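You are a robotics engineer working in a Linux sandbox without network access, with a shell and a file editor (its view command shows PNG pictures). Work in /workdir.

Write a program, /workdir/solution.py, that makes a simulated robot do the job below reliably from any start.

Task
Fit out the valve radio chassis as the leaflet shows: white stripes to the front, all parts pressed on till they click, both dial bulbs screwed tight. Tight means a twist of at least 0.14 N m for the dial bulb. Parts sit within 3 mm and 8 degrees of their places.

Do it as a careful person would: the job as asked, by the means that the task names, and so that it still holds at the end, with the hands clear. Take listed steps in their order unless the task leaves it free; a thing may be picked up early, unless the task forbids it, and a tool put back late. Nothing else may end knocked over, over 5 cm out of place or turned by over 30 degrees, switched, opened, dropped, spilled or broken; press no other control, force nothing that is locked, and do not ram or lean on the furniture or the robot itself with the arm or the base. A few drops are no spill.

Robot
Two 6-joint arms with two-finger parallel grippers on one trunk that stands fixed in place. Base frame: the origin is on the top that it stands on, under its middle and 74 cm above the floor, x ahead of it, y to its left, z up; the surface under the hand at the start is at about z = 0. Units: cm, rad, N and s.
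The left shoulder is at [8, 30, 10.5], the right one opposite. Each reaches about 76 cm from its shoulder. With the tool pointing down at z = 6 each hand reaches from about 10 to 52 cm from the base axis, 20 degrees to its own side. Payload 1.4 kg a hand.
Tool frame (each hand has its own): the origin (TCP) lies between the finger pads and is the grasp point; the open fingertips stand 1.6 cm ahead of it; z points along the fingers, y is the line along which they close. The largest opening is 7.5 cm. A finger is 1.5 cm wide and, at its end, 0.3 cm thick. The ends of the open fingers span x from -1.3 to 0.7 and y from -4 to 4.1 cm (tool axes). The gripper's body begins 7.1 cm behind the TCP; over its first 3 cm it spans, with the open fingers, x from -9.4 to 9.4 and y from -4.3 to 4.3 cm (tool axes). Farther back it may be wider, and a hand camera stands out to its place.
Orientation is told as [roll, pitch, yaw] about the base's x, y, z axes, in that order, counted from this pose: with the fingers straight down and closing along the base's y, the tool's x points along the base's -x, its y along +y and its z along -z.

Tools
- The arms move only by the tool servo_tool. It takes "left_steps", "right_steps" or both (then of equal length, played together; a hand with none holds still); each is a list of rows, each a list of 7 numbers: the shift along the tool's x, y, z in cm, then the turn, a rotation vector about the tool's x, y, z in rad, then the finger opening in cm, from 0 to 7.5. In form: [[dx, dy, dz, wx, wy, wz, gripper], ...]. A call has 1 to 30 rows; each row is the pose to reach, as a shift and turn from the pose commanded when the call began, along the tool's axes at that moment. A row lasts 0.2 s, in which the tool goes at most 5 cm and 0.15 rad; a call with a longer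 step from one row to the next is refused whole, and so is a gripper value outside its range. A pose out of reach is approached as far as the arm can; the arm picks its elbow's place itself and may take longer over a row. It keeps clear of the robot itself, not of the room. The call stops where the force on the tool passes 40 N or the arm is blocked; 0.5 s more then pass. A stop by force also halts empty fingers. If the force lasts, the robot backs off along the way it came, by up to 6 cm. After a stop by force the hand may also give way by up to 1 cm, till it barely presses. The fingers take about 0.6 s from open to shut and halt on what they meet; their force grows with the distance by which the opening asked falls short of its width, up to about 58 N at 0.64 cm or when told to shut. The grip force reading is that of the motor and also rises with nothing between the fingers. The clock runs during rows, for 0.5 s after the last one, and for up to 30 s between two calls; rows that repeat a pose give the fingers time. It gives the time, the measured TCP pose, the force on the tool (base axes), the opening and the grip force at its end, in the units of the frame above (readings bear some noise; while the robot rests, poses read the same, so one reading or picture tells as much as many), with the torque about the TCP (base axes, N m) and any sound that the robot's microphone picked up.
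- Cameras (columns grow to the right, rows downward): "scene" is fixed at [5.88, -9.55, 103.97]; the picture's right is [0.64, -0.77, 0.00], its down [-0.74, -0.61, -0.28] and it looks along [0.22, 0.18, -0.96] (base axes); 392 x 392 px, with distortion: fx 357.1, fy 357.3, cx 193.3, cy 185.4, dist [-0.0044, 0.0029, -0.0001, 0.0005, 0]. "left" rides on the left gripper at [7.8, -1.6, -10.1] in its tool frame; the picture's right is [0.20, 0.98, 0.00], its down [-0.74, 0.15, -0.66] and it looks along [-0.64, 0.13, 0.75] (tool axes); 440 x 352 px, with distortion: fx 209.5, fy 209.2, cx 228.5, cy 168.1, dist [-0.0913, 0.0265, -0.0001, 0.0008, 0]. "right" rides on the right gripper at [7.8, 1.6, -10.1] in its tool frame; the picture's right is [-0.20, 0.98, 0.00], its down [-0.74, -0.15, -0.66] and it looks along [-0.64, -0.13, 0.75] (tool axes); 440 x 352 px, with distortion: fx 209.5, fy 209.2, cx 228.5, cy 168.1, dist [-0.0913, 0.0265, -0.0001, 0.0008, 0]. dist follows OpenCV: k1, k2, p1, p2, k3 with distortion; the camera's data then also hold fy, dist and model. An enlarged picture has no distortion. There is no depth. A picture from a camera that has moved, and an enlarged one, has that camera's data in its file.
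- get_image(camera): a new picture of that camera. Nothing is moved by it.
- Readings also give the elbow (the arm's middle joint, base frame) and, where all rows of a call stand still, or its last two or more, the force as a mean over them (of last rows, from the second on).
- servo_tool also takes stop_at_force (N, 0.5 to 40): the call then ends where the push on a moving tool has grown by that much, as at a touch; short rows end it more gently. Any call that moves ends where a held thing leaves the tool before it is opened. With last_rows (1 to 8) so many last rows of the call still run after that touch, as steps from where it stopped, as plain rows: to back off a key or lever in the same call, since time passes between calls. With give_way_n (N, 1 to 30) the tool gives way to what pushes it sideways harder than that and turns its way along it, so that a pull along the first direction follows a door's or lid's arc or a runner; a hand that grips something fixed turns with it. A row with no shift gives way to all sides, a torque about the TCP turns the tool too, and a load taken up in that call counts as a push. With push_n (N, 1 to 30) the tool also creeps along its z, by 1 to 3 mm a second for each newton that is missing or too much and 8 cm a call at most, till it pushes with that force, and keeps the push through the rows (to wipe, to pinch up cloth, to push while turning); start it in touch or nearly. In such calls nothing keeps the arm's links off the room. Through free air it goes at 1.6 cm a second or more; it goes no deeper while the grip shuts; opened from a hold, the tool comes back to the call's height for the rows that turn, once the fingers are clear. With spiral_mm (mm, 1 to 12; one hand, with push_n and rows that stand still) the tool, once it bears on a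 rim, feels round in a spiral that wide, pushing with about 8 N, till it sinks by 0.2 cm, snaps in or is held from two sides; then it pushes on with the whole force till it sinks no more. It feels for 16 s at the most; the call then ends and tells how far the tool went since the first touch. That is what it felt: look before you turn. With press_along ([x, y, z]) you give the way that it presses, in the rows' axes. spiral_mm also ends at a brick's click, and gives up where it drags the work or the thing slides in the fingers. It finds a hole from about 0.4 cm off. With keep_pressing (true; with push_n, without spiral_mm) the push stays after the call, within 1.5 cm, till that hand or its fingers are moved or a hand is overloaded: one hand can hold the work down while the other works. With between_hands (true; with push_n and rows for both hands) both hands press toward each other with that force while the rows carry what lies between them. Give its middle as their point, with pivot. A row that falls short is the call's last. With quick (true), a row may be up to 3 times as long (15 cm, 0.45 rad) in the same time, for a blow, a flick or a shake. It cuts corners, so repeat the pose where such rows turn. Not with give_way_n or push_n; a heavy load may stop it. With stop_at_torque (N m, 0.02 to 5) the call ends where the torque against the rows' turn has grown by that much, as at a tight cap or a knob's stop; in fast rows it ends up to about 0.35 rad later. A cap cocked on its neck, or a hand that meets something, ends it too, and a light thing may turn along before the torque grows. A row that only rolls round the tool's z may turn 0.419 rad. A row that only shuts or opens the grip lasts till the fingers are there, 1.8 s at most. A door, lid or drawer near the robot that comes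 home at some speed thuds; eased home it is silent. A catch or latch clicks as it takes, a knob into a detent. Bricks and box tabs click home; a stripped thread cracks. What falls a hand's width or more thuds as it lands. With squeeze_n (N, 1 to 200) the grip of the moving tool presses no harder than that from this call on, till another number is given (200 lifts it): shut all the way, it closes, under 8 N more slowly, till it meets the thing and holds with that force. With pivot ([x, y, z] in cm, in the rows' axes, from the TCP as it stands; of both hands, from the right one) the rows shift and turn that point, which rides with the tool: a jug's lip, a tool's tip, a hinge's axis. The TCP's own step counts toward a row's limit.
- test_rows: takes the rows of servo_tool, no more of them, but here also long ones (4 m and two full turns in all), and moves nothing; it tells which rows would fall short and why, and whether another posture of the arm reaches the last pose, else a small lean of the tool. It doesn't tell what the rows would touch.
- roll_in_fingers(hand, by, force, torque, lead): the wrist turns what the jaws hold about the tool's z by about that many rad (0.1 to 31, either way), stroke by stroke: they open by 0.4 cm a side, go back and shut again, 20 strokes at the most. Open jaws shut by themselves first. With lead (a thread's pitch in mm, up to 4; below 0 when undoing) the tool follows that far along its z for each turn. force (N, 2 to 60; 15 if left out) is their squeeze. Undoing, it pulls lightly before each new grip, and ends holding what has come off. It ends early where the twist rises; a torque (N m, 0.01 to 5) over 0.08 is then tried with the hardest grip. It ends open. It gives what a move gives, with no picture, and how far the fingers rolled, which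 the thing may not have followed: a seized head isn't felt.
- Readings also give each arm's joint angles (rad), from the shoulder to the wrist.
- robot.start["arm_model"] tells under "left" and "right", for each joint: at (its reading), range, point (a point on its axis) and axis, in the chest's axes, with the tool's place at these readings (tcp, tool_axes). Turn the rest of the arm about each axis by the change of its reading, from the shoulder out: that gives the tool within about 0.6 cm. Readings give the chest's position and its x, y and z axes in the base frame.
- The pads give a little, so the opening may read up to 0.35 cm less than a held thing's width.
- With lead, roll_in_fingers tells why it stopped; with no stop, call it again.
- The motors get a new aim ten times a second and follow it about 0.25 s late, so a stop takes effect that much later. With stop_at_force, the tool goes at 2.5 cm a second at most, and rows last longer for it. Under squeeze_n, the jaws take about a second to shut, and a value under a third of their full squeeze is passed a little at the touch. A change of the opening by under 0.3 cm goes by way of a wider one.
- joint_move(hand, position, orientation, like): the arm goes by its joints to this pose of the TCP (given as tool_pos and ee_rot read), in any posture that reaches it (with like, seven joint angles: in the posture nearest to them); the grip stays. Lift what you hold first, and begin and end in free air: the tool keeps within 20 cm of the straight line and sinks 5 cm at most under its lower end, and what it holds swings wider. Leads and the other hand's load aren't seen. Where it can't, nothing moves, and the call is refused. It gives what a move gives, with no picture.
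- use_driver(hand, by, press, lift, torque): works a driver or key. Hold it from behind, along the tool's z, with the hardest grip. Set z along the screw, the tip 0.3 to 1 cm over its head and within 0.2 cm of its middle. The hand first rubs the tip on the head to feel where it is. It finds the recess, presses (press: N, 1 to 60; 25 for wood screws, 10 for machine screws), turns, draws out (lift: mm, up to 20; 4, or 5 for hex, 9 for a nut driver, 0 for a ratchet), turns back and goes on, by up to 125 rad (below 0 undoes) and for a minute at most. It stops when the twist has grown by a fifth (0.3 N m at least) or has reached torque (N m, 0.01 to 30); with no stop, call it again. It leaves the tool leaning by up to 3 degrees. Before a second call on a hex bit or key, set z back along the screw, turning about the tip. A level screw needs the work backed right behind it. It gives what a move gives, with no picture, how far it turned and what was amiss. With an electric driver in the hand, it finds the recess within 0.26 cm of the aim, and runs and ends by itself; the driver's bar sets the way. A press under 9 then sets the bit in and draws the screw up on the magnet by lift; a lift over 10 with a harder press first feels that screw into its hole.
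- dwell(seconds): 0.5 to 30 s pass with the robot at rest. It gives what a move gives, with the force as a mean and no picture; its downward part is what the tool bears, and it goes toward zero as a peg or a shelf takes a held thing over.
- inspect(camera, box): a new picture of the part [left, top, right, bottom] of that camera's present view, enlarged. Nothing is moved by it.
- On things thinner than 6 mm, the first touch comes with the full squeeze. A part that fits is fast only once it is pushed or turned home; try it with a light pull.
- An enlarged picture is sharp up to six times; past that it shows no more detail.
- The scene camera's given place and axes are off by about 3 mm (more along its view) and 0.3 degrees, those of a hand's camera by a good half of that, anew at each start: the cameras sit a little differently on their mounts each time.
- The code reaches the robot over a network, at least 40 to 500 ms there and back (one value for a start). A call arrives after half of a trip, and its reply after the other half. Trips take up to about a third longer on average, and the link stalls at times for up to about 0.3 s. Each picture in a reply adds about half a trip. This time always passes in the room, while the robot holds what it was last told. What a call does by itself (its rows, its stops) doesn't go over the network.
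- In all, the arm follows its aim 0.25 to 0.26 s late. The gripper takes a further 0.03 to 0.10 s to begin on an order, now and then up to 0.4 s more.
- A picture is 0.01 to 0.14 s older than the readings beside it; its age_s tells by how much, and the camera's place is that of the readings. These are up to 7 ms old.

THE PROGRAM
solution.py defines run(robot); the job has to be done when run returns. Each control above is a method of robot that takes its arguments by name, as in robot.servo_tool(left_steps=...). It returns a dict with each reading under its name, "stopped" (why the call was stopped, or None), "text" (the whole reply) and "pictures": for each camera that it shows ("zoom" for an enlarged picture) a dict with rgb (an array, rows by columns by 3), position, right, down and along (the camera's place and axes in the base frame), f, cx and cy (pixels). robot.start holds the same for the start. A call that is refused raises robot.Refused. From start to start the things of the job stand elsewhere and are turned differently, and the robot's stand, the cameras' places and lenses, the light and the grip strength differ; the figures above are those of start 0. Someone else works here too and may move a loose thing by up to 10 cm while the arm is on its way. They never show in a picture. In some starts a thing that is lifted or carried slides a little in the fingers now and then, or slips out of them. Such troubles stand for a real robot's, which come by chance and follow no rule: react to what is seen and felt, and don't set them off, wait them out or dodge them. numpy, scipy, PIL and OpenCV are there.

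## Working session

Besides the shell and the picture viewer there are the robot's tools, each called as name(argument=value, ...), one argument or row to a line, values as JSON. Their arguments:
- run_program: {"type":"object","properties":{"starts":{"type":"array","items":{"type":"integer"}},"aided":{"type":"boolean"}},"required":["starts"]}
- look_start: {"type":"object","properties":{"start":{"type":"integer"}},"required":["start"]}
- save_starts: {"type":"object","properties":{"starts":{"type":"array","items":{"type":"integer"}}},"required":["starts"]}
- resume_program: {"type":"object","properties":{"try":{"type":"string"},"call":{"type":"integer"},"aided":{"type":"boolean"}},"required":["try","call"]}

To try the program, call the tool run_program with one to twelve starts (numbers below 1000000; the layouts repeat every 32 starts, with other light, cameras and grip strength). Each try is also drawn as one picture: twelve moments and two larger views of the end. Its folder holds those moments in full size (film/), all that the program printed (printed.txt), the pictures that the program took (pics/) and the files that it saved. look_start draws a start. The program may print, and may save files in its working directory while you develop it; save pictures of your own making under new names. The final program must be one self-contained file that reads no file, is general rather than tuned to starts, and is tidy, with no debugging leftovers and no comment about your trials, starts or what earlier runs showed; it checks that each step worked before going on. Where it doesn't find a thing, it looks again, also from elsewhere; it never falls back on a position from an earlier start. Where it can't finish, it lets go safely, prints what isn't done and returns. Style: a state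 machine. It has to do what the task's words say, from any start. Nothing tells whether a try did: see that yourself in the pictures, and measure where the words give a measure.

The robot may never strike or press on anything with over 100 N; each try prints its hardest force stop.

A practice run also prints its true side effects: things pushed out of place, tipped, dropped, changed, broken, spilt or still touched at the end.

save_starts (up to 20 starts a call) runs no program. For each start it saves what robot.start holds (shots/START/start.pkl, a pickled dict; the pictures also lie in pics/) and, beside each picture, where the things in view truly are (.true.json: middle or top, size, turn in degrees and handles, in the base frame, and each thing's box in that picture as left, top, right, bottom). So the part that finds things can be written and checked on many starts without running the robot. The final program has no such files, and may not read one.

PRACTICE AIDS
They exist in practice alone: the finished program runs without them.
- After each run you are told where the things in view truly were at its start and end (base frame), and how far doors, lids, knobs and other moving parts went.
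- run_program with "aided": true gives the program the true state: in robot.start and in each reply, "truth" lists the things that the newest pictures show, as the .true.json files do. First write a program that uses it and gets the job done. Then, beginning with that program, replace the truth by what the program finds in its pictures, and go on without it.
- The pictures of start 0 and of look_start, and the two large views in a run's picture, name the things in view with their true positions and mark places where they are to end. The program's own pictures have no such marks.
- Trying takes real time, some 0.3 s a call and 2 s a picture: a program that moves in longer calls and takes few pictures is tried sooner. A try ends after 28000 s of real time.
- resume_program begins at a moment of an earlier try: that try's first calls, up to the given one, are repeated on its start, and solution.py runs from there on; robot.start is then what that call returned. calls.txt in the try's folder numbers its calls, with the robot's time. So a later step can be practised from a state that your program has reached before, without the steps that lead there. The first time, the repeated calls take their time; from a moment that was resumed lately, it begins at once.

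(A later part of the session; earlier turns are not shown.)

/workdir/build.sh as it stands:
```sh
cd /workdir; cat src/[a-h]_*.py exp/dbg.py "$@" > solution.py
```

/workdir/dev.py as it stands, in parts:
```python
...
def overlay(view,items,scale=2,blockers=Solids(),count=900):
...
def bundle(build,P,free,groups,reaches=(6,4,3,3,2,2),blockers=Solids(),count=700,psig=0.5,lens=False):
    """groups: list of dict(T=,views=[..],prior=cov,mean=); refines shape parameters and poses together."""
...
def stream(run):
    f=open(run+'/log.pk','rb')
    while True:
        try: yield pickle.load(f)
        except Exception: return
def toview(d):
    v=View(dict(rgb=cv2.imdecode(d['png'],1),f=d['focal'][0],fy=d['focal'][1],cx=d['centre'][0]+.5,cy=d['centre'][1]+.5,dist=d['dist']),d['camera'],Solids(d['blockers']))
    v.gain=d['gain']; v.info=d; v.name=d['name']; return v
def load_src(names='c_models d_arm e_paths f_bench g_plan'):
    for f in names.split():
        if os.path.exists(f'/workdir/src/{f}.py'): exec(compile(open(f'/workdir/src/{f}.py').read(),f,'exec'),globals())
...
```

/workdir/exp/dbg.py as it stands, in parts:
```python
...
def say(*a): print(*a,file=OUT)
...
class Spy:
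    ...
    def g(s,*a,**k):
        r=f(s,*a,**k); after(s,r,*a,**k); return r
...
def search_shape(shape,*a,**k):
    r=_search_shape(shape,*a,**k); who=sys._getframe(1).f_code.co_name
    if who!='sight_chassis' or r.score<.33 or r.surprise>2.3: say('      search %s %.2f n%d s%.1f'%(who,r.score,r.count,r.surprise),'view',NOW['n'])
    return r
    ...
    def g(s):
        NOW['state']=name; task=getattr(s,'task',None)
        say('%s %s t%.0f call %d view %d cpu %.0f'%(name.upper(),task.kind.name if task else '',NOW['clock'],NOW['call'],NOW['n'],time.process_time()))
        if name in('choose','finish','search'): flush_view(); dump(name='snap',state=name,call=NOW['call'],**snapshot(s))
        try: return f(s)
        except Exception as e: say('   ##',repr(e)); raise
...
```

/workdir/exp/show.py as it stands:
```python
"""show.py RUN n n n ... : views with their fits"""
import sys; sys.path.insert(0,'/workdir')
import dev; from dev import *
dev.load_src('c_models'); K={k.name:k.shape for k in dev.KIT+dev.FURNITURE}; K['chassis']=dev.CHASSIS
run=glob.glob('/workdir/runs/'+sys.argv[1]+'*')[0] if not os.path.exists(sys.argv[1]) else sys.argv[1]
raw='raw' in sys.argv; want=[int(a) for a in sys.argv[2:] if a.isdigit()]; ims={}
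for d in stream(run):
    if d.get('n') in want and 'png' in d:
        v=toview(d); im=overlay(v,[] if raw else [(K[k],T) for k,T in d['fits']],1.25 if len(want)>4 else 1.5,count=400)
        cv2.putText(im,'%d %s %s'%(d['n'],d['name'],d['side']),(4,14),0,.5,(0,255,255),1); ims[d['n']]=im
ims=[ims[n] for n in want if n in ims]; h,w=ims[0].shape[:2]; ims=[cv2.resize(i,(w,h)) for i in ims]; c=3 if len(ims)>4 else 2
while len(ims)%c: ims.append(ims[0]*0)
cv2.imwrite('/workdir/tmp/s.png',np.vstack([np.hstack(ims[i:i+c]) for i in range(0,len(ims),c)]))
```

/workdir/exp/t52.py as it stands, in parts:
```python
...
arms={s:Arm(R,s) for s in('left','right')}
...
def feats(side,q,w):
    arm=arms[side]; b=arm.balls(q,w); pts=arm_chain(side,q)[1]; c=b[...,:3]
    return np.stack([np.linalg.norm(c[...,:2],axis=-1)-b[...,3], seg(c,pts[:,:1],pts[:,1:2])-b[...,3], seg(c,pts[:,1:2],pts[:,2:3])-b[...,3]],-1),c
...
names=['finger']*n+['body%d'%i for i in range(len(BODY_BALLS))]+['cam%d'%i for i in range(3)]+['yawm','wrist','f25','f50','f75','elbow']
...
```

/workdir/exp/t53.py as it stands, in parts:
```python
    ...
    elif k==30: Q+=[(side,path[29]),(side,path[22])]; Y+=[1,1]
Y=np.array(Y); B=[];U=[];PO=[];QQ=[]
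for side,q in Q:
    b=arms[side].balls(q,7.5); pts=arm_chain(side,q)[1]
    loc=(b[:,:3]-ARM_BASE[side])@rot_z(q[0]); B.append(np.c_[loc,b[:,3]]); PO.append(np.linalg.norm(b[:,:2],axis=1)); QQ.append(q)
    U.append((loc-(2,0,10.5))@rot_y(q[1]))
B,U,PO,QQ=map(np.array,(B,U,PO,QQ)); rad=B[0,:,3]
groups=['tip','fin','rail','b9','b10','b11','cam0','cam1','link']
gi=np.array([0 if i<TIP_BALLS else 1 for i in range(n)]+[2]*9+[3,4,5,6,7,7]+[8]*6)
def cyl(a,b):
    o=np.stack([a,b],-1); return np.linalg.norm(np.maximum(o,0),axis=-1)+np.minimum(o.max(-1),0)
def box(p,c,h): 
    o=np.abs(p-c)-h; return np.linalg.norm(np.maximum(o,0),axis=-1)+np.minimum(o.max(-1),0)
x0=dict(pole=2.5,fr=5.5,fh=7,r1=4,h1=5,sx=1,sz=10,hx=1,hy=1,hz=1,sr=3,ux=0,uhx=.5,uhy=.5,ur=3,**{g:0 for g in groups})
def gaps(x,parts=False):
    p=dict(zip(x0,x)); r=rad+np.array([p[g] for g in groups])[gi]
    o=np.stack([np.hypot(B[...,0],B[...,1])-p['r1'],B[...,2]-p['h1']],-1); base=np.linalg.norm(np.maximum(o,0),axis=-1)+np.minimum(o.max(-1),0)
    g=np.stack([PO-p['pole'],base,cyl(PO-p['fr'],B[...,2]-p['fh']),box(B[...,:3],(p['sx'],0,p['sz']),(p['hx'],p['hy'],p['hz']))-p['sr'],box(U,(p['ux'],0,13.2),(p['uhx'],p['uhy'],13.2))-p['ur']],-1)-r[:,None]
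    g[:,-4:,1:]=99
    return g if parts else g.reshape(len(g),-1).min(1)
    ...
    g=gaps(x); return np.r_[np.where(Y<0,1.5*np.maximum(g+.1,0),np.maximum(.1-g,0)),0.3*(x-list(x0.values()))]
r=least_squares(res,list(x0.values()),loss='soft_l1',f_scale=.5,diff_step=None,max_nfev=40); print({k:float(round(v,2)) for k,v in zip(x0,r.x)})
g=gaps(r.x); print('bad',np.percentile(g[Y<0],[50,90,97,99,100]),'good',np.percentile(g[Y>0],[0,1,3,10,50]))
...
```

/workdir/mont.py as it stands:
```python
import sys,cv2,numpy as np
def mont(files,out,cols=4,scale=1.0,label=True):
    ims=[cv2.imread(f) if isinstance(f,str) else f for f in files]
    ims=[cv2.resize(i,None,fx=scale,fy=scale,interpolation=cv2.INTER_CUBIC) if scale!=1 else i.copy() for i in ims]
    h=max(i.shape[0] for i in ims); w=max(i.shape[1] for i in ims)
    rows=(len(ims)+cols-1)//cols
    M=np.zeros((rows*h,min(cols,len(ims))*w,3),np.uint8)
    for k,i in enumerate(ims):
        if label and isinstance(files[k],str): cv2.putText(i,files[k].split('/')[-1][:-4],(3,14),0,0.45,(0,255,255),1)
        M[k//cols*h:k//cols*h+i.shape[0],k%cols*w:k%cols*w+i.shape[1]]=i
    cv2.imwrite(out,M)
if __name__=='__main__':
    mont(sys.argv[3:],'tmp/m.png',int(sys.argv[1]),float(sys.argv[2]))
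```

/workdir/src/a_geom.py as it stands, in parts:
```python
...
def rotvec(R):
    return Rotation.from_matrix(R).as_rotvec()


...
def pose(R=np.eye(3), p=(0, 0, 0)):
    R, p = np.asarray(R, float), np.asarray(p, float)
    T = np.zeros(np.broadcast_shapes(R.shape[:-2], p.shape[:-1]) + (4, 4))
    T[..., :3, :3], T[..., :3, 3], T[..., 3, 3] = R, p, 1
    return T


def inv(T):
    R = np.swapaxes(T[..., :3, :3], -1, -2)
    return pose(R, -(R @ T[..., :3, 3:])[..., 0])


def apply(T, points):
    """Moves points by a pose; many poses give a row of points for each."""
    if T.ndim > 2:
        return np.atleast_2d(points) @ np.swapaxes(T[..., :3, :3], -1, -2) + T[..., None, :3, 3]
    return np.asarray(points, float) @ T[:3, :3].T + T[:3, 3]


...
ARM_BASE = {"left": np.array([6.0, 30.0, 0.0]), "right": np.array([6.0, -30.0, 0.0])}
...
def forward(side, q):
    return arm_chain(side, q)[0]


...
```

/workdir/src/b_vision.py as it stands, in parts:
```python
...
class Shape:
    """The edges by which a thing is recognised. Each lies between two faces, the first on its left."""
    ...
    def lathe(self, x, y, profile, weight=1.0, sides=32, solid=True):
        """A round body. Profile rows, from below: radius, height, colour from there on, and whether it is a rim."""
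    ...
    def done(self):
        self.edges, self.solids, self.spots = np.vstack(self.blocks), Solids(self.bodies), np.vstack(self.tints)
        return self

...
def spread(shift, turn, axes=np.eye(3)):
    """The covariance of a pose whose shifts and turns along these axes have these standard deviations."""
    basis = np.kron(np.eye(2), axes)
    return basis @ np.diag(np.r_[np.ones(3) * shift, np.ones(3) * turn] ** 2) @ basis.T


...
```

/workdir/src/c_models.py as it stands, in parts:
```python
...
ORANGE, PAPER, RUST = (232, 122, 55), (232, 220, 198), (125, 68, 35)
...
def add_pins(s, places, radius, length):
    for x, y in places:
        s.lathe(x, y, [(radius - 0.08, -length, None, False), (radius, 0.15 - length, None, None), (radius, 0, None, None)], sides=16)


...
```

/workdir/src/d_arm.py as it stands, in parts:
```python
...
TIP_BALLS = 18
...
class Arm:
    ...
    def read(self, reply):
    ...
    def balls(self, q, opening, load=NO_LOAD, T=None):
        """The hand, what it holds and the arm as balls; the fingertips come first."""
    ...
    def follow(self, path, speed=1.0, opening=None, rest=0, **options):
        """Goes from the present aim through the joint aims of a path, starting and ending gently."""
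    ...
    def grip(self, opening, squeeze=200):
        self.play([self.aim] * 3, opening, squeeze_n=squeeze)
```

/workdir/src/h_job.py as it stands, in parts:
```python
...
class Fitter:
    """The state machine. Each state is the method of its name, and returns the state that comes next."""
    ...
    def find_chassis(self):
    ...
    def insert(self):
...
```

View /workdir/tmp/s.png

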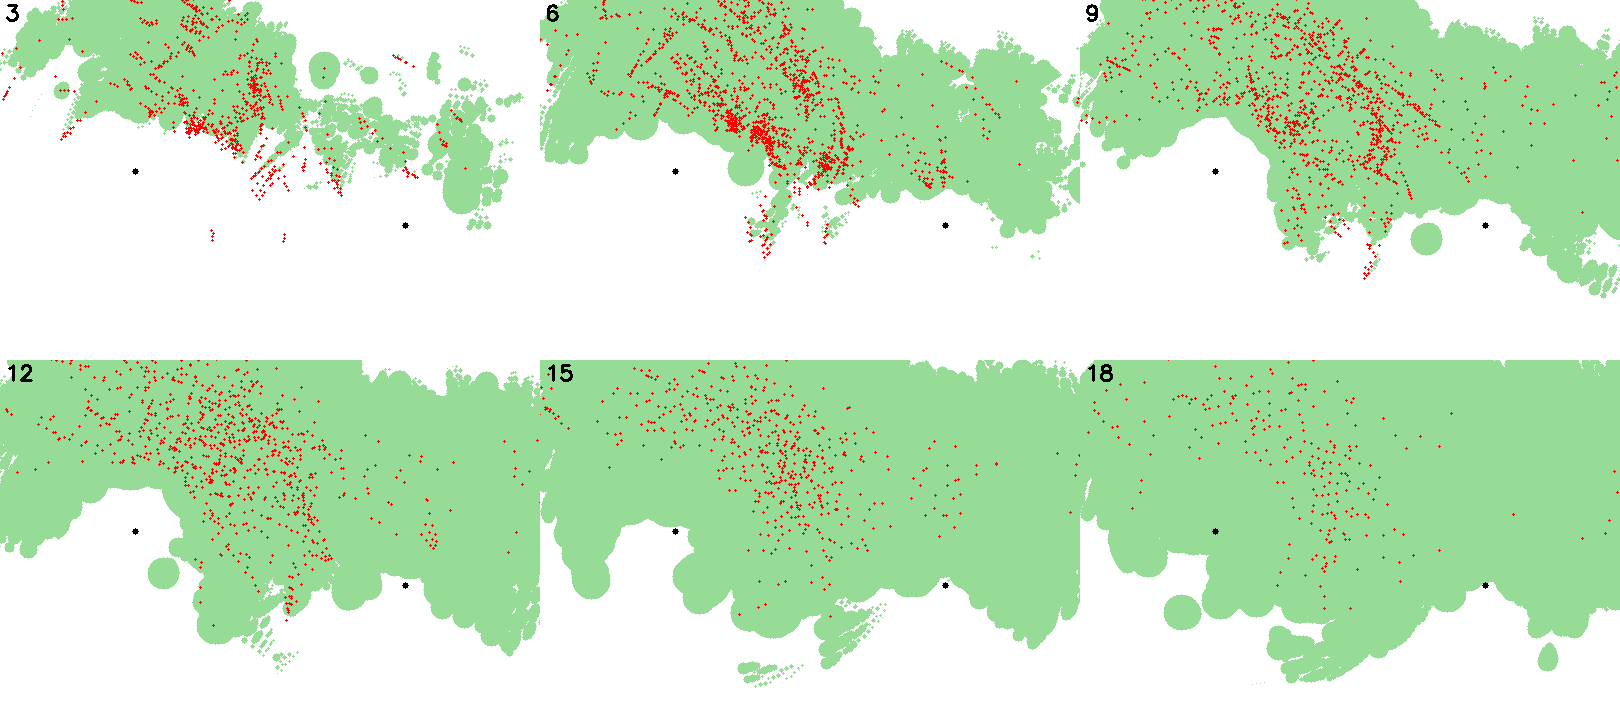

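```bash
cd /workdir && cat > exp/t55.py <<'E'
exec(open('/workdir/exp/t52.py').read().split("rows=[];free=[]")[0])
out=[]
for side,w,path,k in P:
    if not 5<k<30: continue
    F,c=feats(side,path[k:k+1],7.5); F[:,-4:,1:]=99; f=F[0]-(3.5,4.6,3.7)
    if f.min()>1.3:
        b=arms[side].balls(path[k],7.5); T=forward(side,path[k]); s=np.array([1,1 if side=='left' else -1,1]); lo=(b[:,2]-b[:,3]).argmin()
        out.append((f.min(),side[0],path[k].round(2),(T[:3,3]*s).round(1),(T[:3,2]*s).round(1),names[lo],(b[lo,:3]*s).round(1),round(b[lo,2]-b[lo,3],1)))
out.sort(key=lambda o:-o[0]); print(len(out))
for o in out[:36]: print('%.1f'%o[0],*o[1:])
E
python exp/t55.py
```

```text
32
4.0 l [-0.82  0.    2.37  1.14  0.45 -0.44] [ 7.7 15.1  4.8] [-0.5 -0.1 -0.8] finger [ 8.3 18.6  2.5] 2.3
3.8 l [-1.11 -0.1   2.25  1.28  0.08 -0.59] [ 8.4 16.7  6.6] [-0.2  0.2 -1. ] finger [ 6.5 13.3  4.7] 4.5
3.7 r [ 0.56 -0.18  2.64  0.95 -1.09  1.42] [ 8.7  8.6 10.5] [-0.6 -0.7 -0.4] finger [18.2 13.9  5.9] 4.5
3.7 r [ 1.11  0.22  2.18  1.34 -0.11  0.41] [ 8.2 17.6  4.9] [-0.3  0.5 -0.8] finger [ 5.5 15.   2.9] 2.7
2.8 r [ 0.99 -0.29  2.33  1.23 -0.15  0.52] [ 8.8 17.2  7.3] [-0.2  0.  -1. ] finger [10.7 20.6  5.5] 5.3
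2.8 l [-1.07  0.05  2.42  1.2  -0.45  1.21] [21.1 25.   4.3] [ 0.2  0.6 -0.8] finger [23.7 23.2  1.6] 1.4
2.7 l [-0.92 -0.34  2.48  1.02  0.29 -0.65] [ 8.1 15.2  4.7] [-0.2 -0.2 -1. ] finger [ 9.2 18.6  2.4] 2.2
2.7 r [ 0.62  0.1   2.43  1.09 -0.42  0.38] [ 9.2 17.6  2.6] [-0.6 -0.1 -0.8] finger [ 9.1 21.3  0.5] 0.3
2.6 r [ 1.01 -0.07  2.24  1.28 -0.12 -0.59] [13.3 19.4  5.9] [-0.3  0.2 -0.9] finger [16.7 19.3  3.4] 3.2
2.6 l [-0.95 -0.59  2.65  0.92  0.72 -0.42] [ 2.4 14.   7. ] [-0.5 -0.5 -0.7] finger [ 3.6 15.6  3.3] 3.1
2.5 r [ 0.44 -0.32  2.77  0.79 -1.06  1.33] [ 9.5 10.1  8.7] [-0.4 -0.8 -0.5] finger [10.8 21.1  4.7] 3.3
2.5 r [ 1.17 -0.48  2.61  1.01  0.53 -1.24] [21.9 23.3  6.3] [ 0.5  0.2 -0.9] finger [19.7 26.3  4.2] 4.0
2.5 r [ 1.1  -0.45  2.38  1.18 -0.25 -0.9 ] [11.5 17.6  6.8] [-0.2 -0.1 -1. ] finger [14.9 16.1  4.8] 4.6
2.4 r [ 0.95  0.27  2.26  1.28 -0.19  0.21] [ 8.6 19.4  3.6] [-0.5  0.4 -0.8] finger [10.6 22.8  2.1] 1.9
2.4 l [-1.   -0.33  2.39  1.18  0.42 -0.2 ] [ 5.8 16.2  7.6] [-0.4 -0.1 -0.9] finger [ 8.  18.4  4.7] 4.5
2.1 r [ 1.11 -0.48  2.41  1.14 -0.12  0.77] [ 7.5 15.7  7.2] [-0.1 -0.1 -1. ] finger [ 9.2 19.   5.2] 5.0
2.1 r [ 0.57 -0.12  2.39  1.24 -0.51  0.58] [ 9.3 15.7  7.5] [-0.5 -0.2 -0.8] finger [ 8.3 19.2  5.4] 5.2
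2.1 l [-1.   -0.34  2.35  1.23  0.13 -0.67] [ 8.5 17.   7.4] [-0.2  0.  -1. ] finger [10.  20.6  5.7] 5.5
2.1 l [-0.82 -0.48  2.64  1.06  0.79 -1.13] [ 2.4 12.4  9.3] [-0.6 -0.4 -0.7] finger [ 9.9 21.3  7.6] 6.2
2.0 l [-0.7  -0.32  2.48  1.08  0.39 -0.65] [ 9.4 15.7  5.5] [-0.3 -0.2 -0.9] finger [ 9.4 19.1  3.1] 2.9
2.0 r [ 1.06 -0.3   2.33  1.25 -0.07  0.7 ] [ 8.5 17.5  7.1] [-0.1  0.1 -1. ] finger [ 7.4 13.8  5.5] 5.3
2.0 r [ 0.79  0.01  2.35  1.23 -0.18  0.35] [ 9.8 19.9  4.4] [-0.4  0.2 -0.9] finger [11.1 23.6  2.9] 2.7
1.9 l [-0.36  0.    2.41  1.2   0.43 -0.68] [12.3 17.6  5. ] [-0.5 -0.2 -0.8] finger [10.3 21.1  3.6] 3.4
1.9 r [ 0.19  0.16  2.38  1.23 -0.46  0.51] [13.3 19.   4.8] [-0.6 -0.3 -0.7] finger [20.3 28.5  4.2] 2.8
1.8 l [-0.95  0.24  2.24  1.28  0.35 -0.03] [ 7.7 17.5  4.4] [-0.6  0.2 -0.8] finger [ 9.6 20.4  2. ] 1.8
1.8 l [-0.5  -0.22  2.43  1.2   0.51 -0.48] [10.2 16.5  7.3] [-0.4 -0.3 -0.8] finger [ 9.6 19.8  4.7] 4.5
1.7 r [ 1.2  -0.32  2.6   1.08 -0.8   0.59] [-3.5 16.6  8.2] [-0.7 -0.1 -0.7] finger [ 8.1 17.5  6.1] 4.7
1.7 r [ 0.99 -0.26  2.55  1.1   0.45 -1.29] [21.5 26.5  4.8] [ 0.2  0.4 -0.9] finger [24.5 24.2  2.9] 2.7
1.7 r [ 0.5  -0.34  2.58  1.   -0.48  0.9 ] [10.7 15.2  4.7] [-0.3 -0.4 -0.9] finger [ 8.9 18.3  2.4] 2.2
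1.6 r [ 0.28 -0.44  2.76  0.92 -0.9   1.29] [11.4 12.1  8. ] [-0.3 -0.7 -0.6] finger [11.7 23.6  5.4] 4.0
1.4 r [ 0.5   0.01  2.44  1.14 -0.27  0.49] [11. 20.  3.] [-0.5 -0.  -0.9] finger [10.5 23.9  1.5] 1.3
1.4 r [ 0.52 -0.15  2.38  1.24 -0.09  1.14] [13.4 19.4  4.6] [-0.3  0.1 -0.9] finger [15.4 16.7  2.1] 1.9
```

```bash
cd /workdir && python - <<'E'
s=open('exp/t53.py').read()
s=s.replace("x0=dict(pole=2.5,fr=5.5,fh=7,","x0=dict(pole=2.0,fr=5.5,fh=7,px=.5,py=7,pr=4.5,").replace("cyl(PO-p['fr'],B[...,2]-p['fh']),","cyl(PO-p['fr'],B[...,2]-p['fh']),box(W,0,(abs(p['px']),p['py'],0))-p['pr'],")
s=s.replace("PO=[];QQ=[]","PO=[];QQ=[];W=[]").replace("QQ.append(q)","QQ.append(q); W.append(b[:,:3]-ARM_BASE[side])").replace("B,U,PO,QQ=map(np.array,(B,U,PO,QQ))","B,U,PO,QQ,W=map(np.array,(B,U,PO,QQ,W))")
s=s.replace("(p['hx'],p['hy'],p['hz'])","np.abs((p['hx'],p['hy'],p['hz']))").replace("(p['uhx'],p['uhy'],13.2)","np.abs((p['uhx'],p['uhy'],13.2))")
s=s.replace("r=least_squares(res,list(x0.values()),loss='soft_l1',f_scale=.5,diff_step=None,max_nfev=40)","r=least_squares(res,list(x0.values()),max_nfev=40)").replace("0.3*(x","0.5*(x")
open('exp/t53.py','w').write(s)
E
python exp/t53.py
```

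```text
{'pole': -0.22, 'fr': 3.72, 'fh': 8.31, 'px': 0.0, 'py': 6.62, 'pr': 6.01, 'r1': 4.0, 'h1': 5.0, 'sx': 1.08, 'sz': 9.8, 'hx': 1.08, 'hy': 0.93, 'hz': 0.82, 'sr': 3.39, 'ux': -0.45, 'uhx': 0.05, 'uhy': 0.0, 'ur': 4.36, 'tip': 0.34, 'fin': 0.51, 'rail': 0.59, 'b9': -0.02, 'b10': 0.17, 'b11': -0.93, 'cam0': -0.22, 'cam1': 0.2, 'link': 0.68}
bad [-0.201  0.295  0.732  1.176  2.394] good [-2.834 -1.195 -0.807 -0.362  0.461]
f25 0 2.4 [31.   0.  28.8] [-1.51  0.43  1.69  0.33 -0.33 -0.68]
f50 0 1.9 [27.1  0.  27.4] [-1.54  0.55  1.72  0.03 -0.48  0.7 ]
finger 2 1.7 [26.1 -5.4 11.8] [-1.51  0.02  2.09  1.04 -0.08  0.67]
finger 3 1.4 [11.  -0.5  7.3] [-1.07  0.05  2.42  1.2  -0.45  1.21]
finger 3 1.4 [9.4 0.2 7.7] [ 0.99 -0.26  2.55  1.1   0.45 -1.29]
finger 3 1.3 [10.1 -0.5  7.7] [ 1.17 -0.48  2.61  1.01  0.53 -1.24]
finger 0 1.3 [ 24.4 -17.1  11.3] [-1.11 -0.25  2.46  0.66  0.79 -1.15]
finger 2 1.2 [26.3 15.   4.3] [ 1.07 -0.04  2.44  0.65 -0.61  1.32]
finger 0 1.1 [29.3 -9.1 16.4] [-1.38  0.05  1.88  1.01  0.3  -0.21]
finger 2 1.1 [32.8 -7.2  3.1] [-1.41  0.26  1.88  0.77  0.55 -0.26]
finger 3 1.1 [8.8 6.5 7.3] [ 0.56 -0.18  2.64  0.95 -1.09  1.42]
finger 0 1.0 [28.2 14.4 11.3] [ 1.27  0.06  1.98  0.94 -0.57  0.38]
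finger 2 1.0 [ 26.5 -15.3  10. ] [-1.11 -0.16  2.55  0.47  0.95 -1.42]
f50 0 1.0 [27.2 -0.  28.5] [-1.58  0.54  1.66  0.31 -0.95 -1.45]
false alarms
finger 3 -2.8 [ 8.6 -3.8  1.4] [-0.9   0.12  2.34  1.35 -0.13 -0.77]
finger 3 -2.8 [7.5 5.5 1. ] [ 0.63  0.09  2.42  1.09 -0.41  0.38]
finger 3 -2.3 [ 6.6 -7.6  1.6] [-0.49  0.11  2.44  1.17  0.67  0.15]
finger 3 -1.9 [6.7 3.5 2. ] [ 0.5   0.    2.42  1.14 -0.26  0.49]
finger 3 -1.7 [ 9.1 -4.9  2.2] [-0.81  0.24  2.26  1.31  0.54  0.28]
finger 3 -1.7 [ 5.4 -2.5  1.9] [-0.28 -0.14  2.49  1.26 -0.15 -0.34]
finger 2 -1.5 [31.8 -3.   8.6] [-1.55  0.28  1.83  1.08 -0.17  0.24]
finger 3 -1.5 [5.1 1.5 2.9] [ 0.38  0.18  2.37  1.3  -0.3  -0.01]
```

```bash
cd /workdir && python - <<'E'
s=open('exp/t53.py').read()
s=s.replace("px=.5,py=7,pr=4.5,","px=2,py=8,pz=4,pr=2,pc=0,").replace("box(W,0,(abs(p['px']),p['py'],0))","box(W,(p['pc'],0,0),(abs(p['px']),p['py'],p['pz']))")
s=s.replace("groups=['tip','fin','rail','b9','b10','b11','cam0','cam1','link']","groups=['f0','f1','f2','f3','f4','f5','f6','f7','rail','b9','b10','b11','cam0','cam1','yawm','wrist','fore']")
s=s.replace("gi=np.array([0 if i<TIP_BALLS else 1 for i in range(n)]+[2]*9+[3,4,5,6,7,7]+[8]*6)","gi=np.array(list(np.repeat([0]*3+[1]*3+[2]*3+[3]*3+[4]*3+[5,5,6,7,6],2))+[8]*9+[9,10,11,12,13,13,14,15]+[16]*4)")
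s=s.replace("**{g:0 for g in groups}","**{g:-3 if g in('f0','f1','f2','f3') else 0 for g in groups}").replace("0.5*(x","0.25*(x")
open('exp/t53.py','w').write(s)
E
python exp/t53.py
```

```text
{'pole': 0.81, 'fr': 4.83, 'fh': 8.68, 'px': 1.14, 'py': 8.28, 'pz': 4.8, 'pr': 2.52, 'pc': 0.85, 'r1': 4.67, 'h1': 5.02, 'sx': 0.75, 'sz': 10.02, 'hx': 0.75, 'hy': 0.53, 'hz': 0.18, 'sr': 5.09, 'ux': -0.78, 'uhx': -0.12, 'uhy': -0.0, 'ur': 5.63, 'f0': -0.27, 'f1': -3.0, 'f2': -3.0, 'f3': -3.0, 'f4': -0.61, 'f5': -0.64, 'f6': -0.47, 'f7': -0.4, 'rail': -0.52, 'b9': -0.98, 'b10': -0.9, 'b11': -1.96, 'cam0': -1.25, 'cam1': -0.73, 'yawm': -1.04, 'wrist': -0.74, 'fore': 0.27}
bad [-0.189  0.241  0.581  0.872  1.86 ] good [-1.537 -1.094 -0.813 -0.312  0.495]
finger 2 1.9 [23.8 -3.4  9.9] [-1.51  0.02  2.09  1.04 -0.08  0.67]
f25 0 1.8 [31.   0.  28.8] [-1.51  0.43  1.69  0.33 -0.33 -0.68]
f50 0 1.3 [27.1  0.  27.4] [-1.54  0.55  1.72  0.03 -0.48  0.7 ]
finger 0 1.3 [29.3 -9.1 16.4] [-1.38  0.05  1.88  1.01  0.3  -0.21]
cam0 0 1.1 [29.8 -5.1 11. ] [-1.51  0.45  1.63  0.84 -0.18 -0.37]
cam0 0 1.0 [31.5 -4.8 11.2] [-1.54  0.16  1.94  0.29 -0.16 -0.34]
finger 2 1.0 [ 18.8 -16.6   6.8] [-1.11 -0.16  2.55  0.47  0.95 -1.42]
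finger 2 0.9 [31.9 -7.   9.5] [-1.48  0.26  1.62  1.1   0.36  0.58]
finger 0 0.8 [ 24.4 -17.1  11.3] [-1.11 -0.25  2.46  0.66  0.79 -1.15]
finger 2 0.8 [28.8  0.6  4.4] [ 1.53  0.32  2.01  1.05  0.51 -0.42]
finger 2 0.8 [ 26.  -16.4   9.4] [-1.1  -0.14  2.42  0.23  0.89  0.03]
cam0 0 0.8 [30.3  5.8 11.9] [ 1.5   0.43  1.66  0.7  -0.2   0.24]
finger 3 0.8 [9.4 0.2 7.7] [ 0.99 -0.26  2.55  1.1   0.45 -1.29]
finger 3 0.8 [ 5.9 -4.9  6.6] [-0.03  0.12  2.62  1.17  0.96 -1.23]
false alarms
finger 3 -1.5 [ 8.6 -3.8  1.4] [-0.9   0.12  2.34  1.35 -0.13 -0.77]
cam0 5 -1.5 [-1.3  3.7 18.7] [ 1.   -0.7   2.44  1.31 -0.2   0.07]
cam0 3 -1.5 [ 6.6 -4.1  6.8] [-0.97 -0.55  2.61  1.24 -0.83 -1.21]
finger 3 -1.4 [7.5 5.5 1. ] [ 0.63  0.09  2.42  1.09 -0.41  0.38]
finger 2 -1.2 [21.6 17.4  7. ] [ 1.02  0.22  2.28  0.72 -1.    1.42]
finger 2 -1.2 [ 25.3 -16.1   6.9] [-1.09 -0.18  2.57  0.09  0.79 -0.16]
cam0 5 -1.2 [ 6.  -3.6 16.6] [-0.49  0.11  2.44  1.17  0.67  0.15]
finger 2 -1.2 [31.5  0.8  7.9] [ 1.6   0.28  1.9   0.72  0.18 -0.51]
```

```bash
cd /workdir && cat > exp/t56.py <<'E'
import sys; sys.path.insert(0,'/workdir')
import dev; from dev import *
dev.load_src(); from dev import *
V={}
for run in('017_start0','017_start5'):
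    for d in stream('runs/'+run):
        if 'png' in d and d['fits']: V[run[-1],d['n']]=d
def kn(P):
    s=Shape(); c=(60,46,40)
    s.lathe(0,0,[(P['r0'],0,c,False),(P['r'],P['zs'],c,False),(P['rt'],1.9,c,True)]); return s.done()
for name,r,keys,z0 in(('brown knob',1.28,[('0',36),('0',37),('0',42),('0',43),('5',47),('5',48)],2),('black knob',1.88,[('0',48),('0',49),('0',52),('0',53)],2)):
    G=[]
    for k in keys:
        v=toview(V[k]); T=[T for n,T in V[k]['fits'] if n==name][-1]; mid=apply(T,(0,0,.95)); T=pose(p=(mid[0],mid[1],2 if mid[2]>2 else 0))
        f=search_shape(kn(dict(r0=r,r=r,zs=1.7,rt=r-.2)),[T],v,spread((.5,.5,.3),.02),40); G.append(dict(T=f.T,mean=T,views=[v],prior=spread((.5,.5,.15),.015)))
    P=bundle(kn,dict(r0=r,r=r,zs=1.7,rt=r-.2),['r0','r','zs','rt'],G,psig=.2); print([round(g['score'],2) for g in G],[g['T'][2,3].round(2) for g in G])
    ims=[overlay(g['views'][0],[(kn(P),g['T'])],1.2,count=300) for g in G[:3]]; cv2.imwrite('tmp/k%s.png'%name[1],np.hstack(ims))
cv2.imwrite('tmp/s.png',np.vstack([cv2.imread('tmp/kr.png'),cv2.imread('tmp/kl.png')]))
E
python exp/t56.py; cp tmp/s.png tmp/s2.png; python exp/show.py 017_start0 64 65 66 68 69 75
```

```text
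score 0.527 r0=1.288(0.7) r=1.281(0.6) zs=1.680(1.5) rt=1.086(0.5) []
[np.float64(0.49), np.float64(0.47), np.float64(0.66), np.float64(0.44), np.float64(0.49), np.float64(0.62)] [np.float64(1.97), np.float64(1.96), np.float64(2.07), np.float64(2.01), np.float64(1.89), np.float64(2.01)]
score 0.518 r0=1.896(1.0) r=1.875(0.9) zs=1.689(2.1) rt=1.691(0.7) []
[np.float64(0.46), np.float64(0.46), np.float64(0.61), np.float64(0.53)] [np.float64(2.03), np.float64(2.16), np.float64(0.0), np.float64(-0.09)]
```

View /workdir/tmp/s2.png

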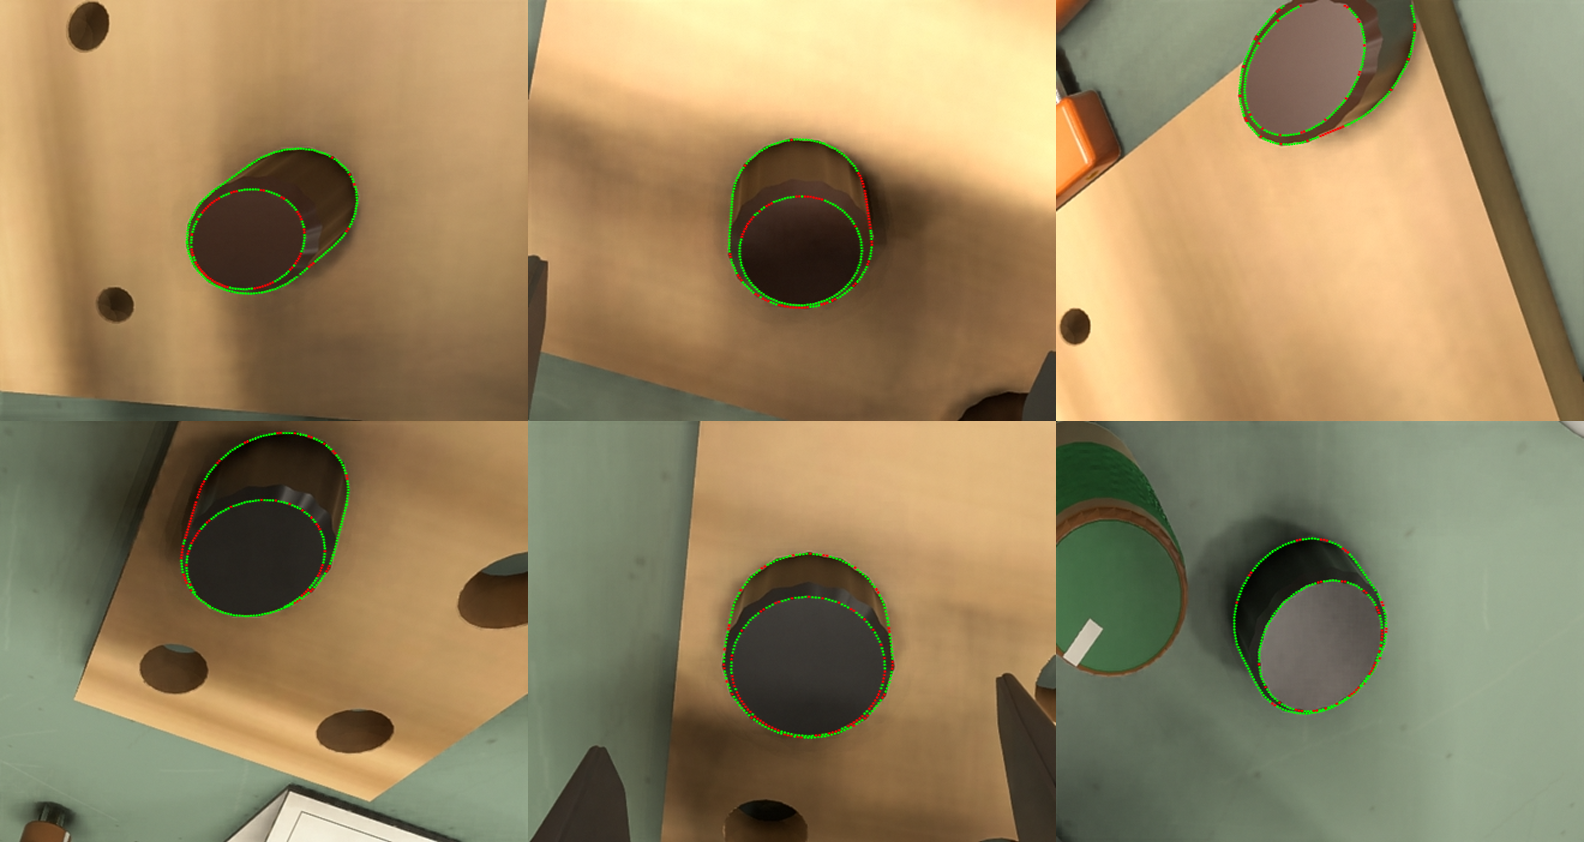

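View /workdir/tmp/s.png

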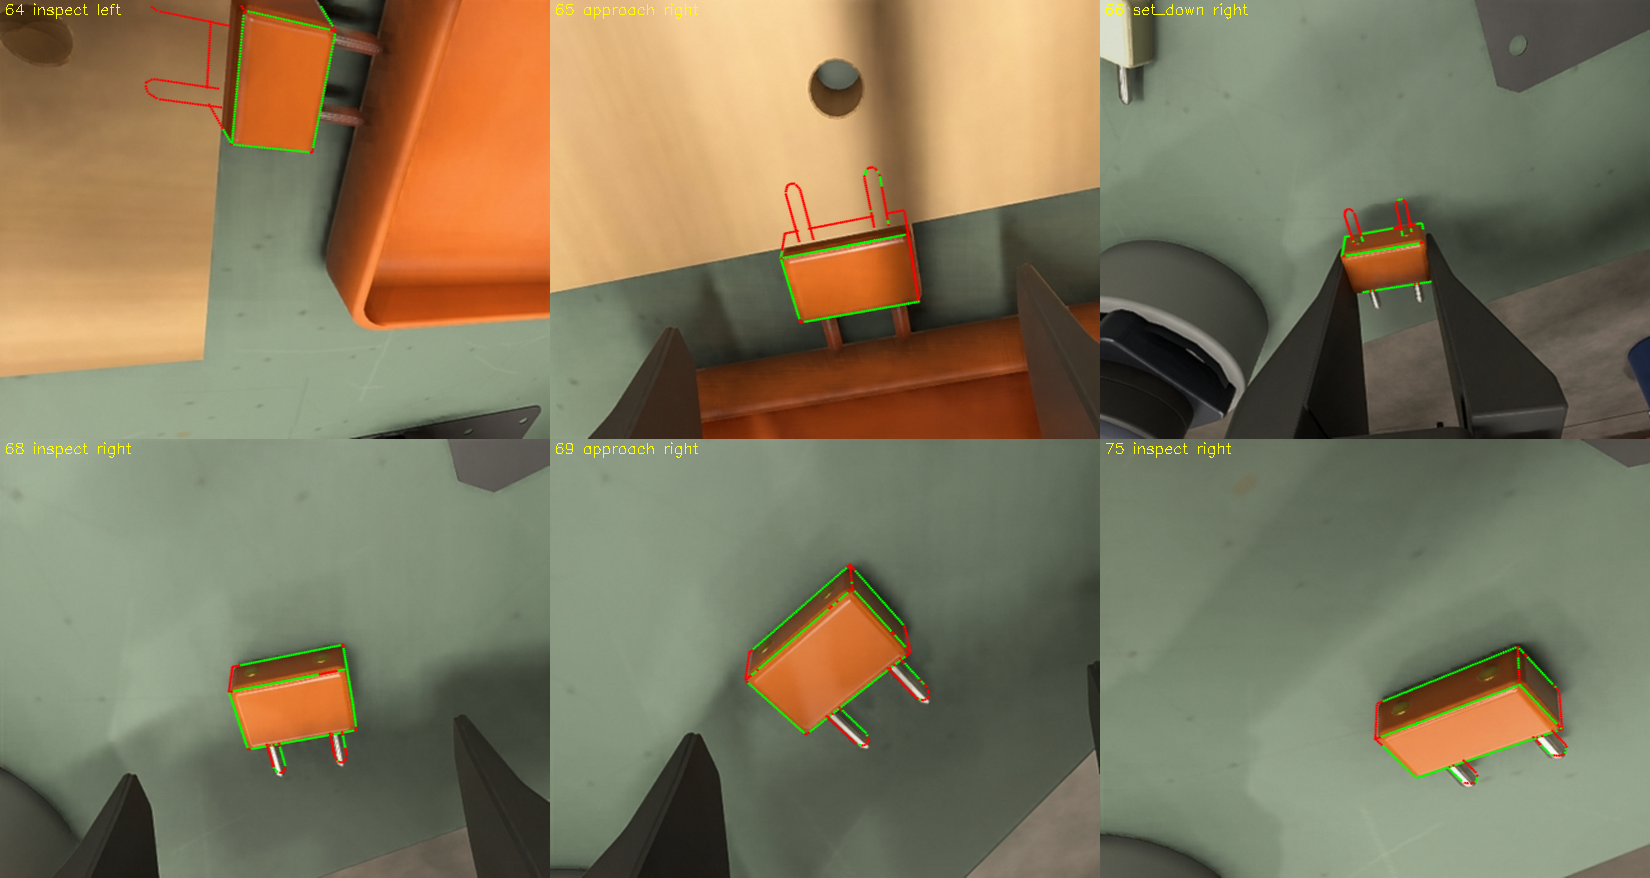

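```bash
cd /workdir && sed -n 1,148p src/b_vision.py | grep -v '^$' | sed -n '28,128p'; cat > exp/t57.py <<'E'
exec(open('/workdir/exp/t56.py').read().split("def kn(")[0])
def bl(P):
    s=Shape(); s.box((-P['a'],-P['b'],0),(P['a'],P['b'],P['h']),ORANGE); add_pins(s,[(0,P['d']),(0,-P['d'])],P['r'],P['l']); return s.done()
G=[]
for n in(68,69,75,78,79,81,82,84,85):
    d=V['0',n]; T=[T for m,T in d['fits'] if 'block' in m][-1]; G.append(dict(T=T,mean=T,views=[toview(d)],prior=spread((.5,.5,.3),.04)))
P=bundle(bl,dict(a=.67,b=1.56,h=1.9,d=.95,r=.18,l=1.45),['a','b','h','r','l'],G,psig=.2); print([round(g['score'],2) for g in G],[g['T'][2,3].round(2) for g in G])
ims=[overlay(g['views'][0],[(bl(P),g['T'])],2.5,count=200) for g in G[:3]]; cv2.imwrite('tmp/s.png',np.hstack([i[250:800,330:900] for i in ims]))
E
python exp/t57.py
```

```text
        rays = points - eye
        height = self.planes[:, :3] @ eye + self.planes[:, 3]
        slope = rays @ self.planes[:, :3].T
        slope[np.abs(slope) < 1e-9] = 1e-9
        t = -height / slope
        enter = np.maximum.reduceat(np.where(slope < 0, t, 0.0), self.starts, axis=1)
        leave = np.minimum.reduceat(np.where(slope > 0, t, 1.0), self.starts, axis=1)
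        return ((leave - enter) * np.linalg.norm(rays, axis=1)[:, None] > 0.03).any(1)
class Shape:
    """The edges by which a thing is recognised. Each lies between two faces, the first on its left."""
    def __init__(self):
        self.blocks, self.bodies, self.tints = [], [], [np.zeros((0, 9))]
    def add(self, a, b, first, second, colours, sharp, weight=1.0):
        both = colours[0] is not None and colours[1] is not None
        fields = (a, b, first, second, tone(colours[0]), -tone(colours[1]),
                  tone(colours[0], colours[1]) if both else tone(colours[0]) - tone(colours[1]), [float(sharp), weight])
        count = len(np.atleast_2d(a))
        self.blocks.append(np.hstack([np.broadcast_to(f, (count, np.shape(f)[-1])) for f in fields]))
    def patch(self, corners, colour, ground, weight=1.0, sides=None):
        """A flat mark; its corners run anticlockwise as seen from outside."""
        corners = np.array(corners, float)
        normal = unit(np.cross(corners[1] - corners[0], corners[2] - corners[1]))
        sides = slice(None) if sides is None else list(sides)
        self.add(corners[sides], np.roll(corners, -1, 0)[sides], normal, normal, (colour, ground), True, weight)
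    def label(self, x, y, z, length, width, colour, ground, weight=1.0):
        self.patch([(x + i * length / 2, y + j * width / 2, z) for i, j in ((-1, -1), (1, -1), (1, 1), (-1, 1))],
                   colour, ground, weight)
    def disc(self, x, y, z, radius, colour, ground, weight=1.0):
        self.patch(1.013 * radius * circle(16) + (x, y, z), colour, ground, weight)
    def lathe(self, x, y, profile, weight=1.0, sides=32, solid=True):
        """A round body. Profile rows, from below: radius, height, colour from there on, and whether it is a rim."""
        out = circle(sides)
        facing = unit(out + np.roll(out, -1, 0))
        rings = [np.array([x, y, z]) + r * out for r, z, _, _ in profile]
        normals = [-EZ + 0 * out]
        for (r0, z0, _, _), (r1, z1, _, _) in zip(profile, profile[1:]):
            normals.append(unit((z1 - z0) * facing + (r0 - r1) * EZ))
        normals.append(EZ + 0 * out)
        for k, (r, z, colour, rim) in enumerate(profile):
            if rim is not None and r > 0:
                self.add(rings[k], np.roll(rings[k], -1, 0), normals[k + 1], normals[k],
                         (colour, profile[max(k - 1, 0)][2]), rim, weight)
            if k + 1 < len(profile) and profile[k + 1][1] > z + 1e-3:
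                self.add(rings[k], rings[k + 1], np.roll(normals[k + 1], 1, 0), normals[k + 1], (colour, colour), False, weight)
                if solid:
                    corners = [np.array([x, y, h]) + max(s - 0.03, 0.01) * out[::sides // 8]
                               for s, h in ((r, z), profile[k + 1][:2])]
                    self.bodies.append(hull_planes(np.vstack(corners)))
    def box(self, low, high, colour, weight=1.0, foot=True):
        ends = np.array([low, high], float)
        for axis in range(3):
            i, j = (axis + 1) % 3, (axis + 2) % 3
            for u, v in ((0, 0), (0, 1), (1, 0), (1, 1)):
                a, b = ends.copy()
                a[i] = b[i] = ends[u, i]
                a[j] = b[j] = ends[v, j]
                faces = [(2 * u - 1) * np.eye(3)[i], (2 * v - 1) * np.eye(3)[j]]
                if foot or b[2] > low[2]:
                    self.add(a, b, *faces[::1 if u == v else -1], (colour, colour), True, weight)
        self.bodies.append(box_planes(ends[0] + 0.02, ends[1] - 0.02))
    def tint(self, points, normals, colour):
        """Spots on the surface whose colour is known."""
        self.tints.append(np.hstack(np.broadcast_arrays(np.atleast_2d(points), normals, colour)).astype(float))
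    def band(self, radius, heights, colour):
        for z in heights:
            self.tint(radius * circle(10) + z * EZ, circle(10), colour)
    def lid(self, radius, z, colour):
        self.tint(radius * circle(5) + z * EZ, EZ, colour)
    def done(self):
        self.edges, self.solids, self.spots = np.vstack(self.blocks), Solids(self.bodies), np.vstack(self.tints)
        return self
    def outline(self, view, T, blockers, count):
        """About so many visible points on the edges: edge numbers, places along them, tones and weights."""
        eye = apply(inv(T), view.camera[:3, 3])
        e = self.edges
        towards = unit(eye - e[:, 0:3])
        first, second = (towards * e[:, 6:9]).sum(1), (towards * e[:, 9:12]).sum(1)
        crease = (first > 0.08) & (second > 0.08) & (e[:, 21] > 0)
        index = np.flatnonzero(crease | (first * second < 0))
        (a, depth_a), (b, depth_b) = view.project(apply(T, e[index, 0:3])), view.project(apply(T, e[index, 3:6]))
        near = (np.minimum(depth_a, depth_b) > 1.5) & (np.maximum(a, b) > 0).all(1) & (np.minimum(a, b) < view.size).all(1)
        index, length = index[near], np.minimum(np.linalg.norm(a - b, axis=1), 400)[near]
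        length = length * np.minimum(e[index, 22], 1.0)
        reach = np.cumsum(length)
        marks = np.arange(0.5, reach[-1], max(reach[-1] / count, 1.5)) if len(reach) else np.zeros(0)
        slot = np.searchsorted(reach, marks)
        index, along = index[slot], 1 - (reach[slot] - marks) / length[slot]
        local = self.points(index, along)[0]
        seen = view.shows(apply(T, local), 4, blockers)
        seen[seen] = ~self.solids.hide(eye, local[seen])
        index, along = index[seen], along[seen]
        tones = np.where(crease[index, None], e[index, 18:21], np.where(first[index, None] > 0, e[index, 12:15], e[index, 15:18]))
        return index, along, tones, np.maximum(e[index, 22], 1.0)
    def points(self, index, along):
        a, b = self.edges[index, 0:3], self.edges[index, 3:6]
        return a + along[:, None] * (b - a), unit(b - a)
score 0.643 a=0.670(0.9) b=1.556(0.5) h=1.902(0.9) r=0.145(0.3) l=1.564(1.6) []
[np.float64(0.61), np.float64(0.55), np.float64(0.59), np.float64(0.57), np.float64(0.74), np.float64(0.59), np.float64(0.73), np.float64(0.68), np.float64(0.73)] [np.float64(0.87), np.float64(0.91), np.float64(0.55), np.float64(0.64), np.float64(0.58), np.float64(0.78), np.float64(0.84), np.float64(0.87), np.float64(0.89)]
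```

View /workdir/tmp/s.png

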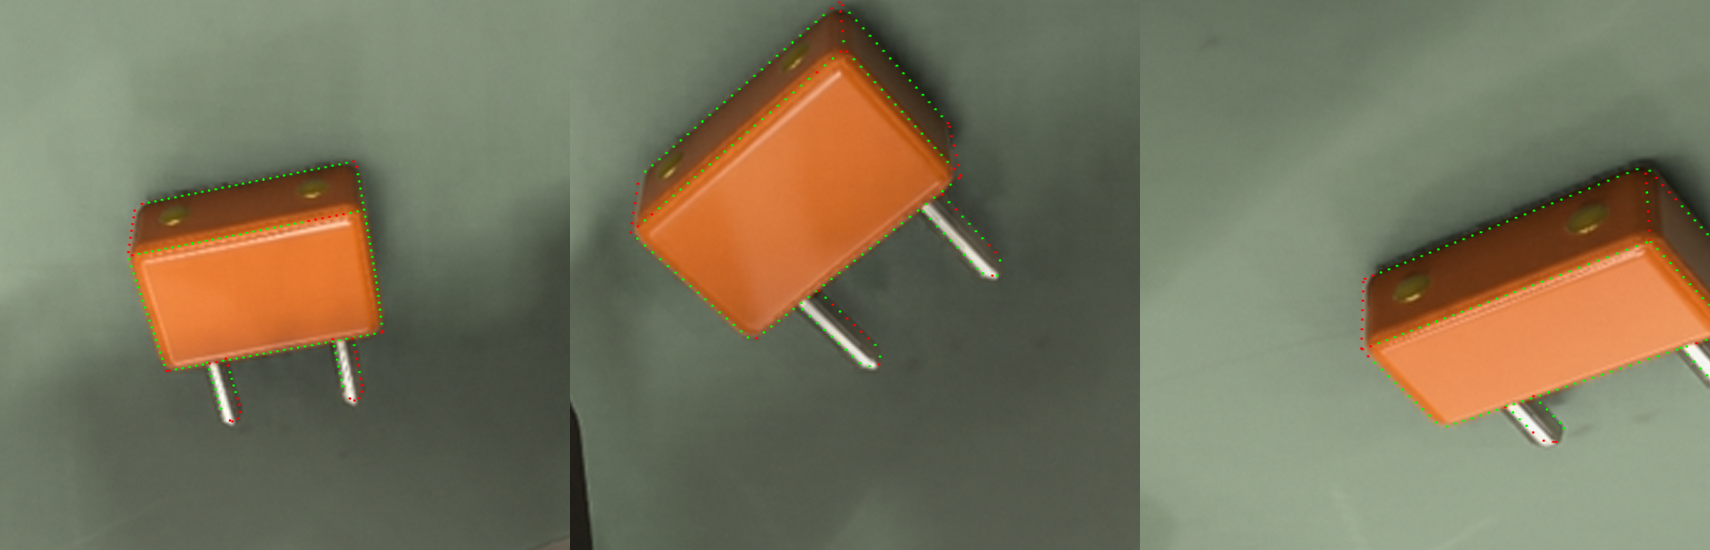

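```bash
cd /workdir && cat > exp/e11.py <<'E'
def run(robot):
    robot=Spy(robot); f=Fitter(robot); f.find_chassis(); arm=f.arms[1]
    def test(q,w):
        path=np.linspace(arm.aim,q,31)[1:]; steps=inv(forward(arm.side,arm.aim))@forward(arm.side,path)
        r=robot.test_rows(**{arm.side+'_steps':np.c_[steps[:,:3,3],rotvec(steps[:,:3,:3]),np.full(30,w)].tolist()}); say('open',arm.width,'rows',w,r['text'][:160].replace('\n','|'))
    arm.follow([np.array([1.0,-.3,2.0,1.2,0,0])],rest=2)
    for now in (7.5,2.0):
        arm.grip(now)
        for w in (7.5,2.0):
            test(np.array([1.11,0.3,2.2,1.34,-0.11,0.41]),w); test(np.array([0,-.3,2.7,1.3,0,0]),w)
    arm.follow([np.array([0.6,-.6,2.0,1.2,0,0])],rest=2)
    _read=arm.read
    def read(r): say(r['stopped'],[l for l in r['text'].split('\n') if not l.startswith(('left','chest'))]); return _read(r)
    arm.read=read
    for step in (lambda:arm.follow([np.array([0.6,-.7,2.75,1.3,0,0])],.5,rest=2),lambda:arm.grip(2.0),lambda:arm.follow([np.array([0.6,-.7,2.55,1.3,0,0])],.5,rest=2),arm.renew_aim,lambda:arm.grip(7.5)):
        try: step()
        except Mishap as e: say('mishap',e)
        say('aim',arm.aim,'q',arm.joints)
E
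sh build.sh exp/e11.py
```

```text
(no output)
```

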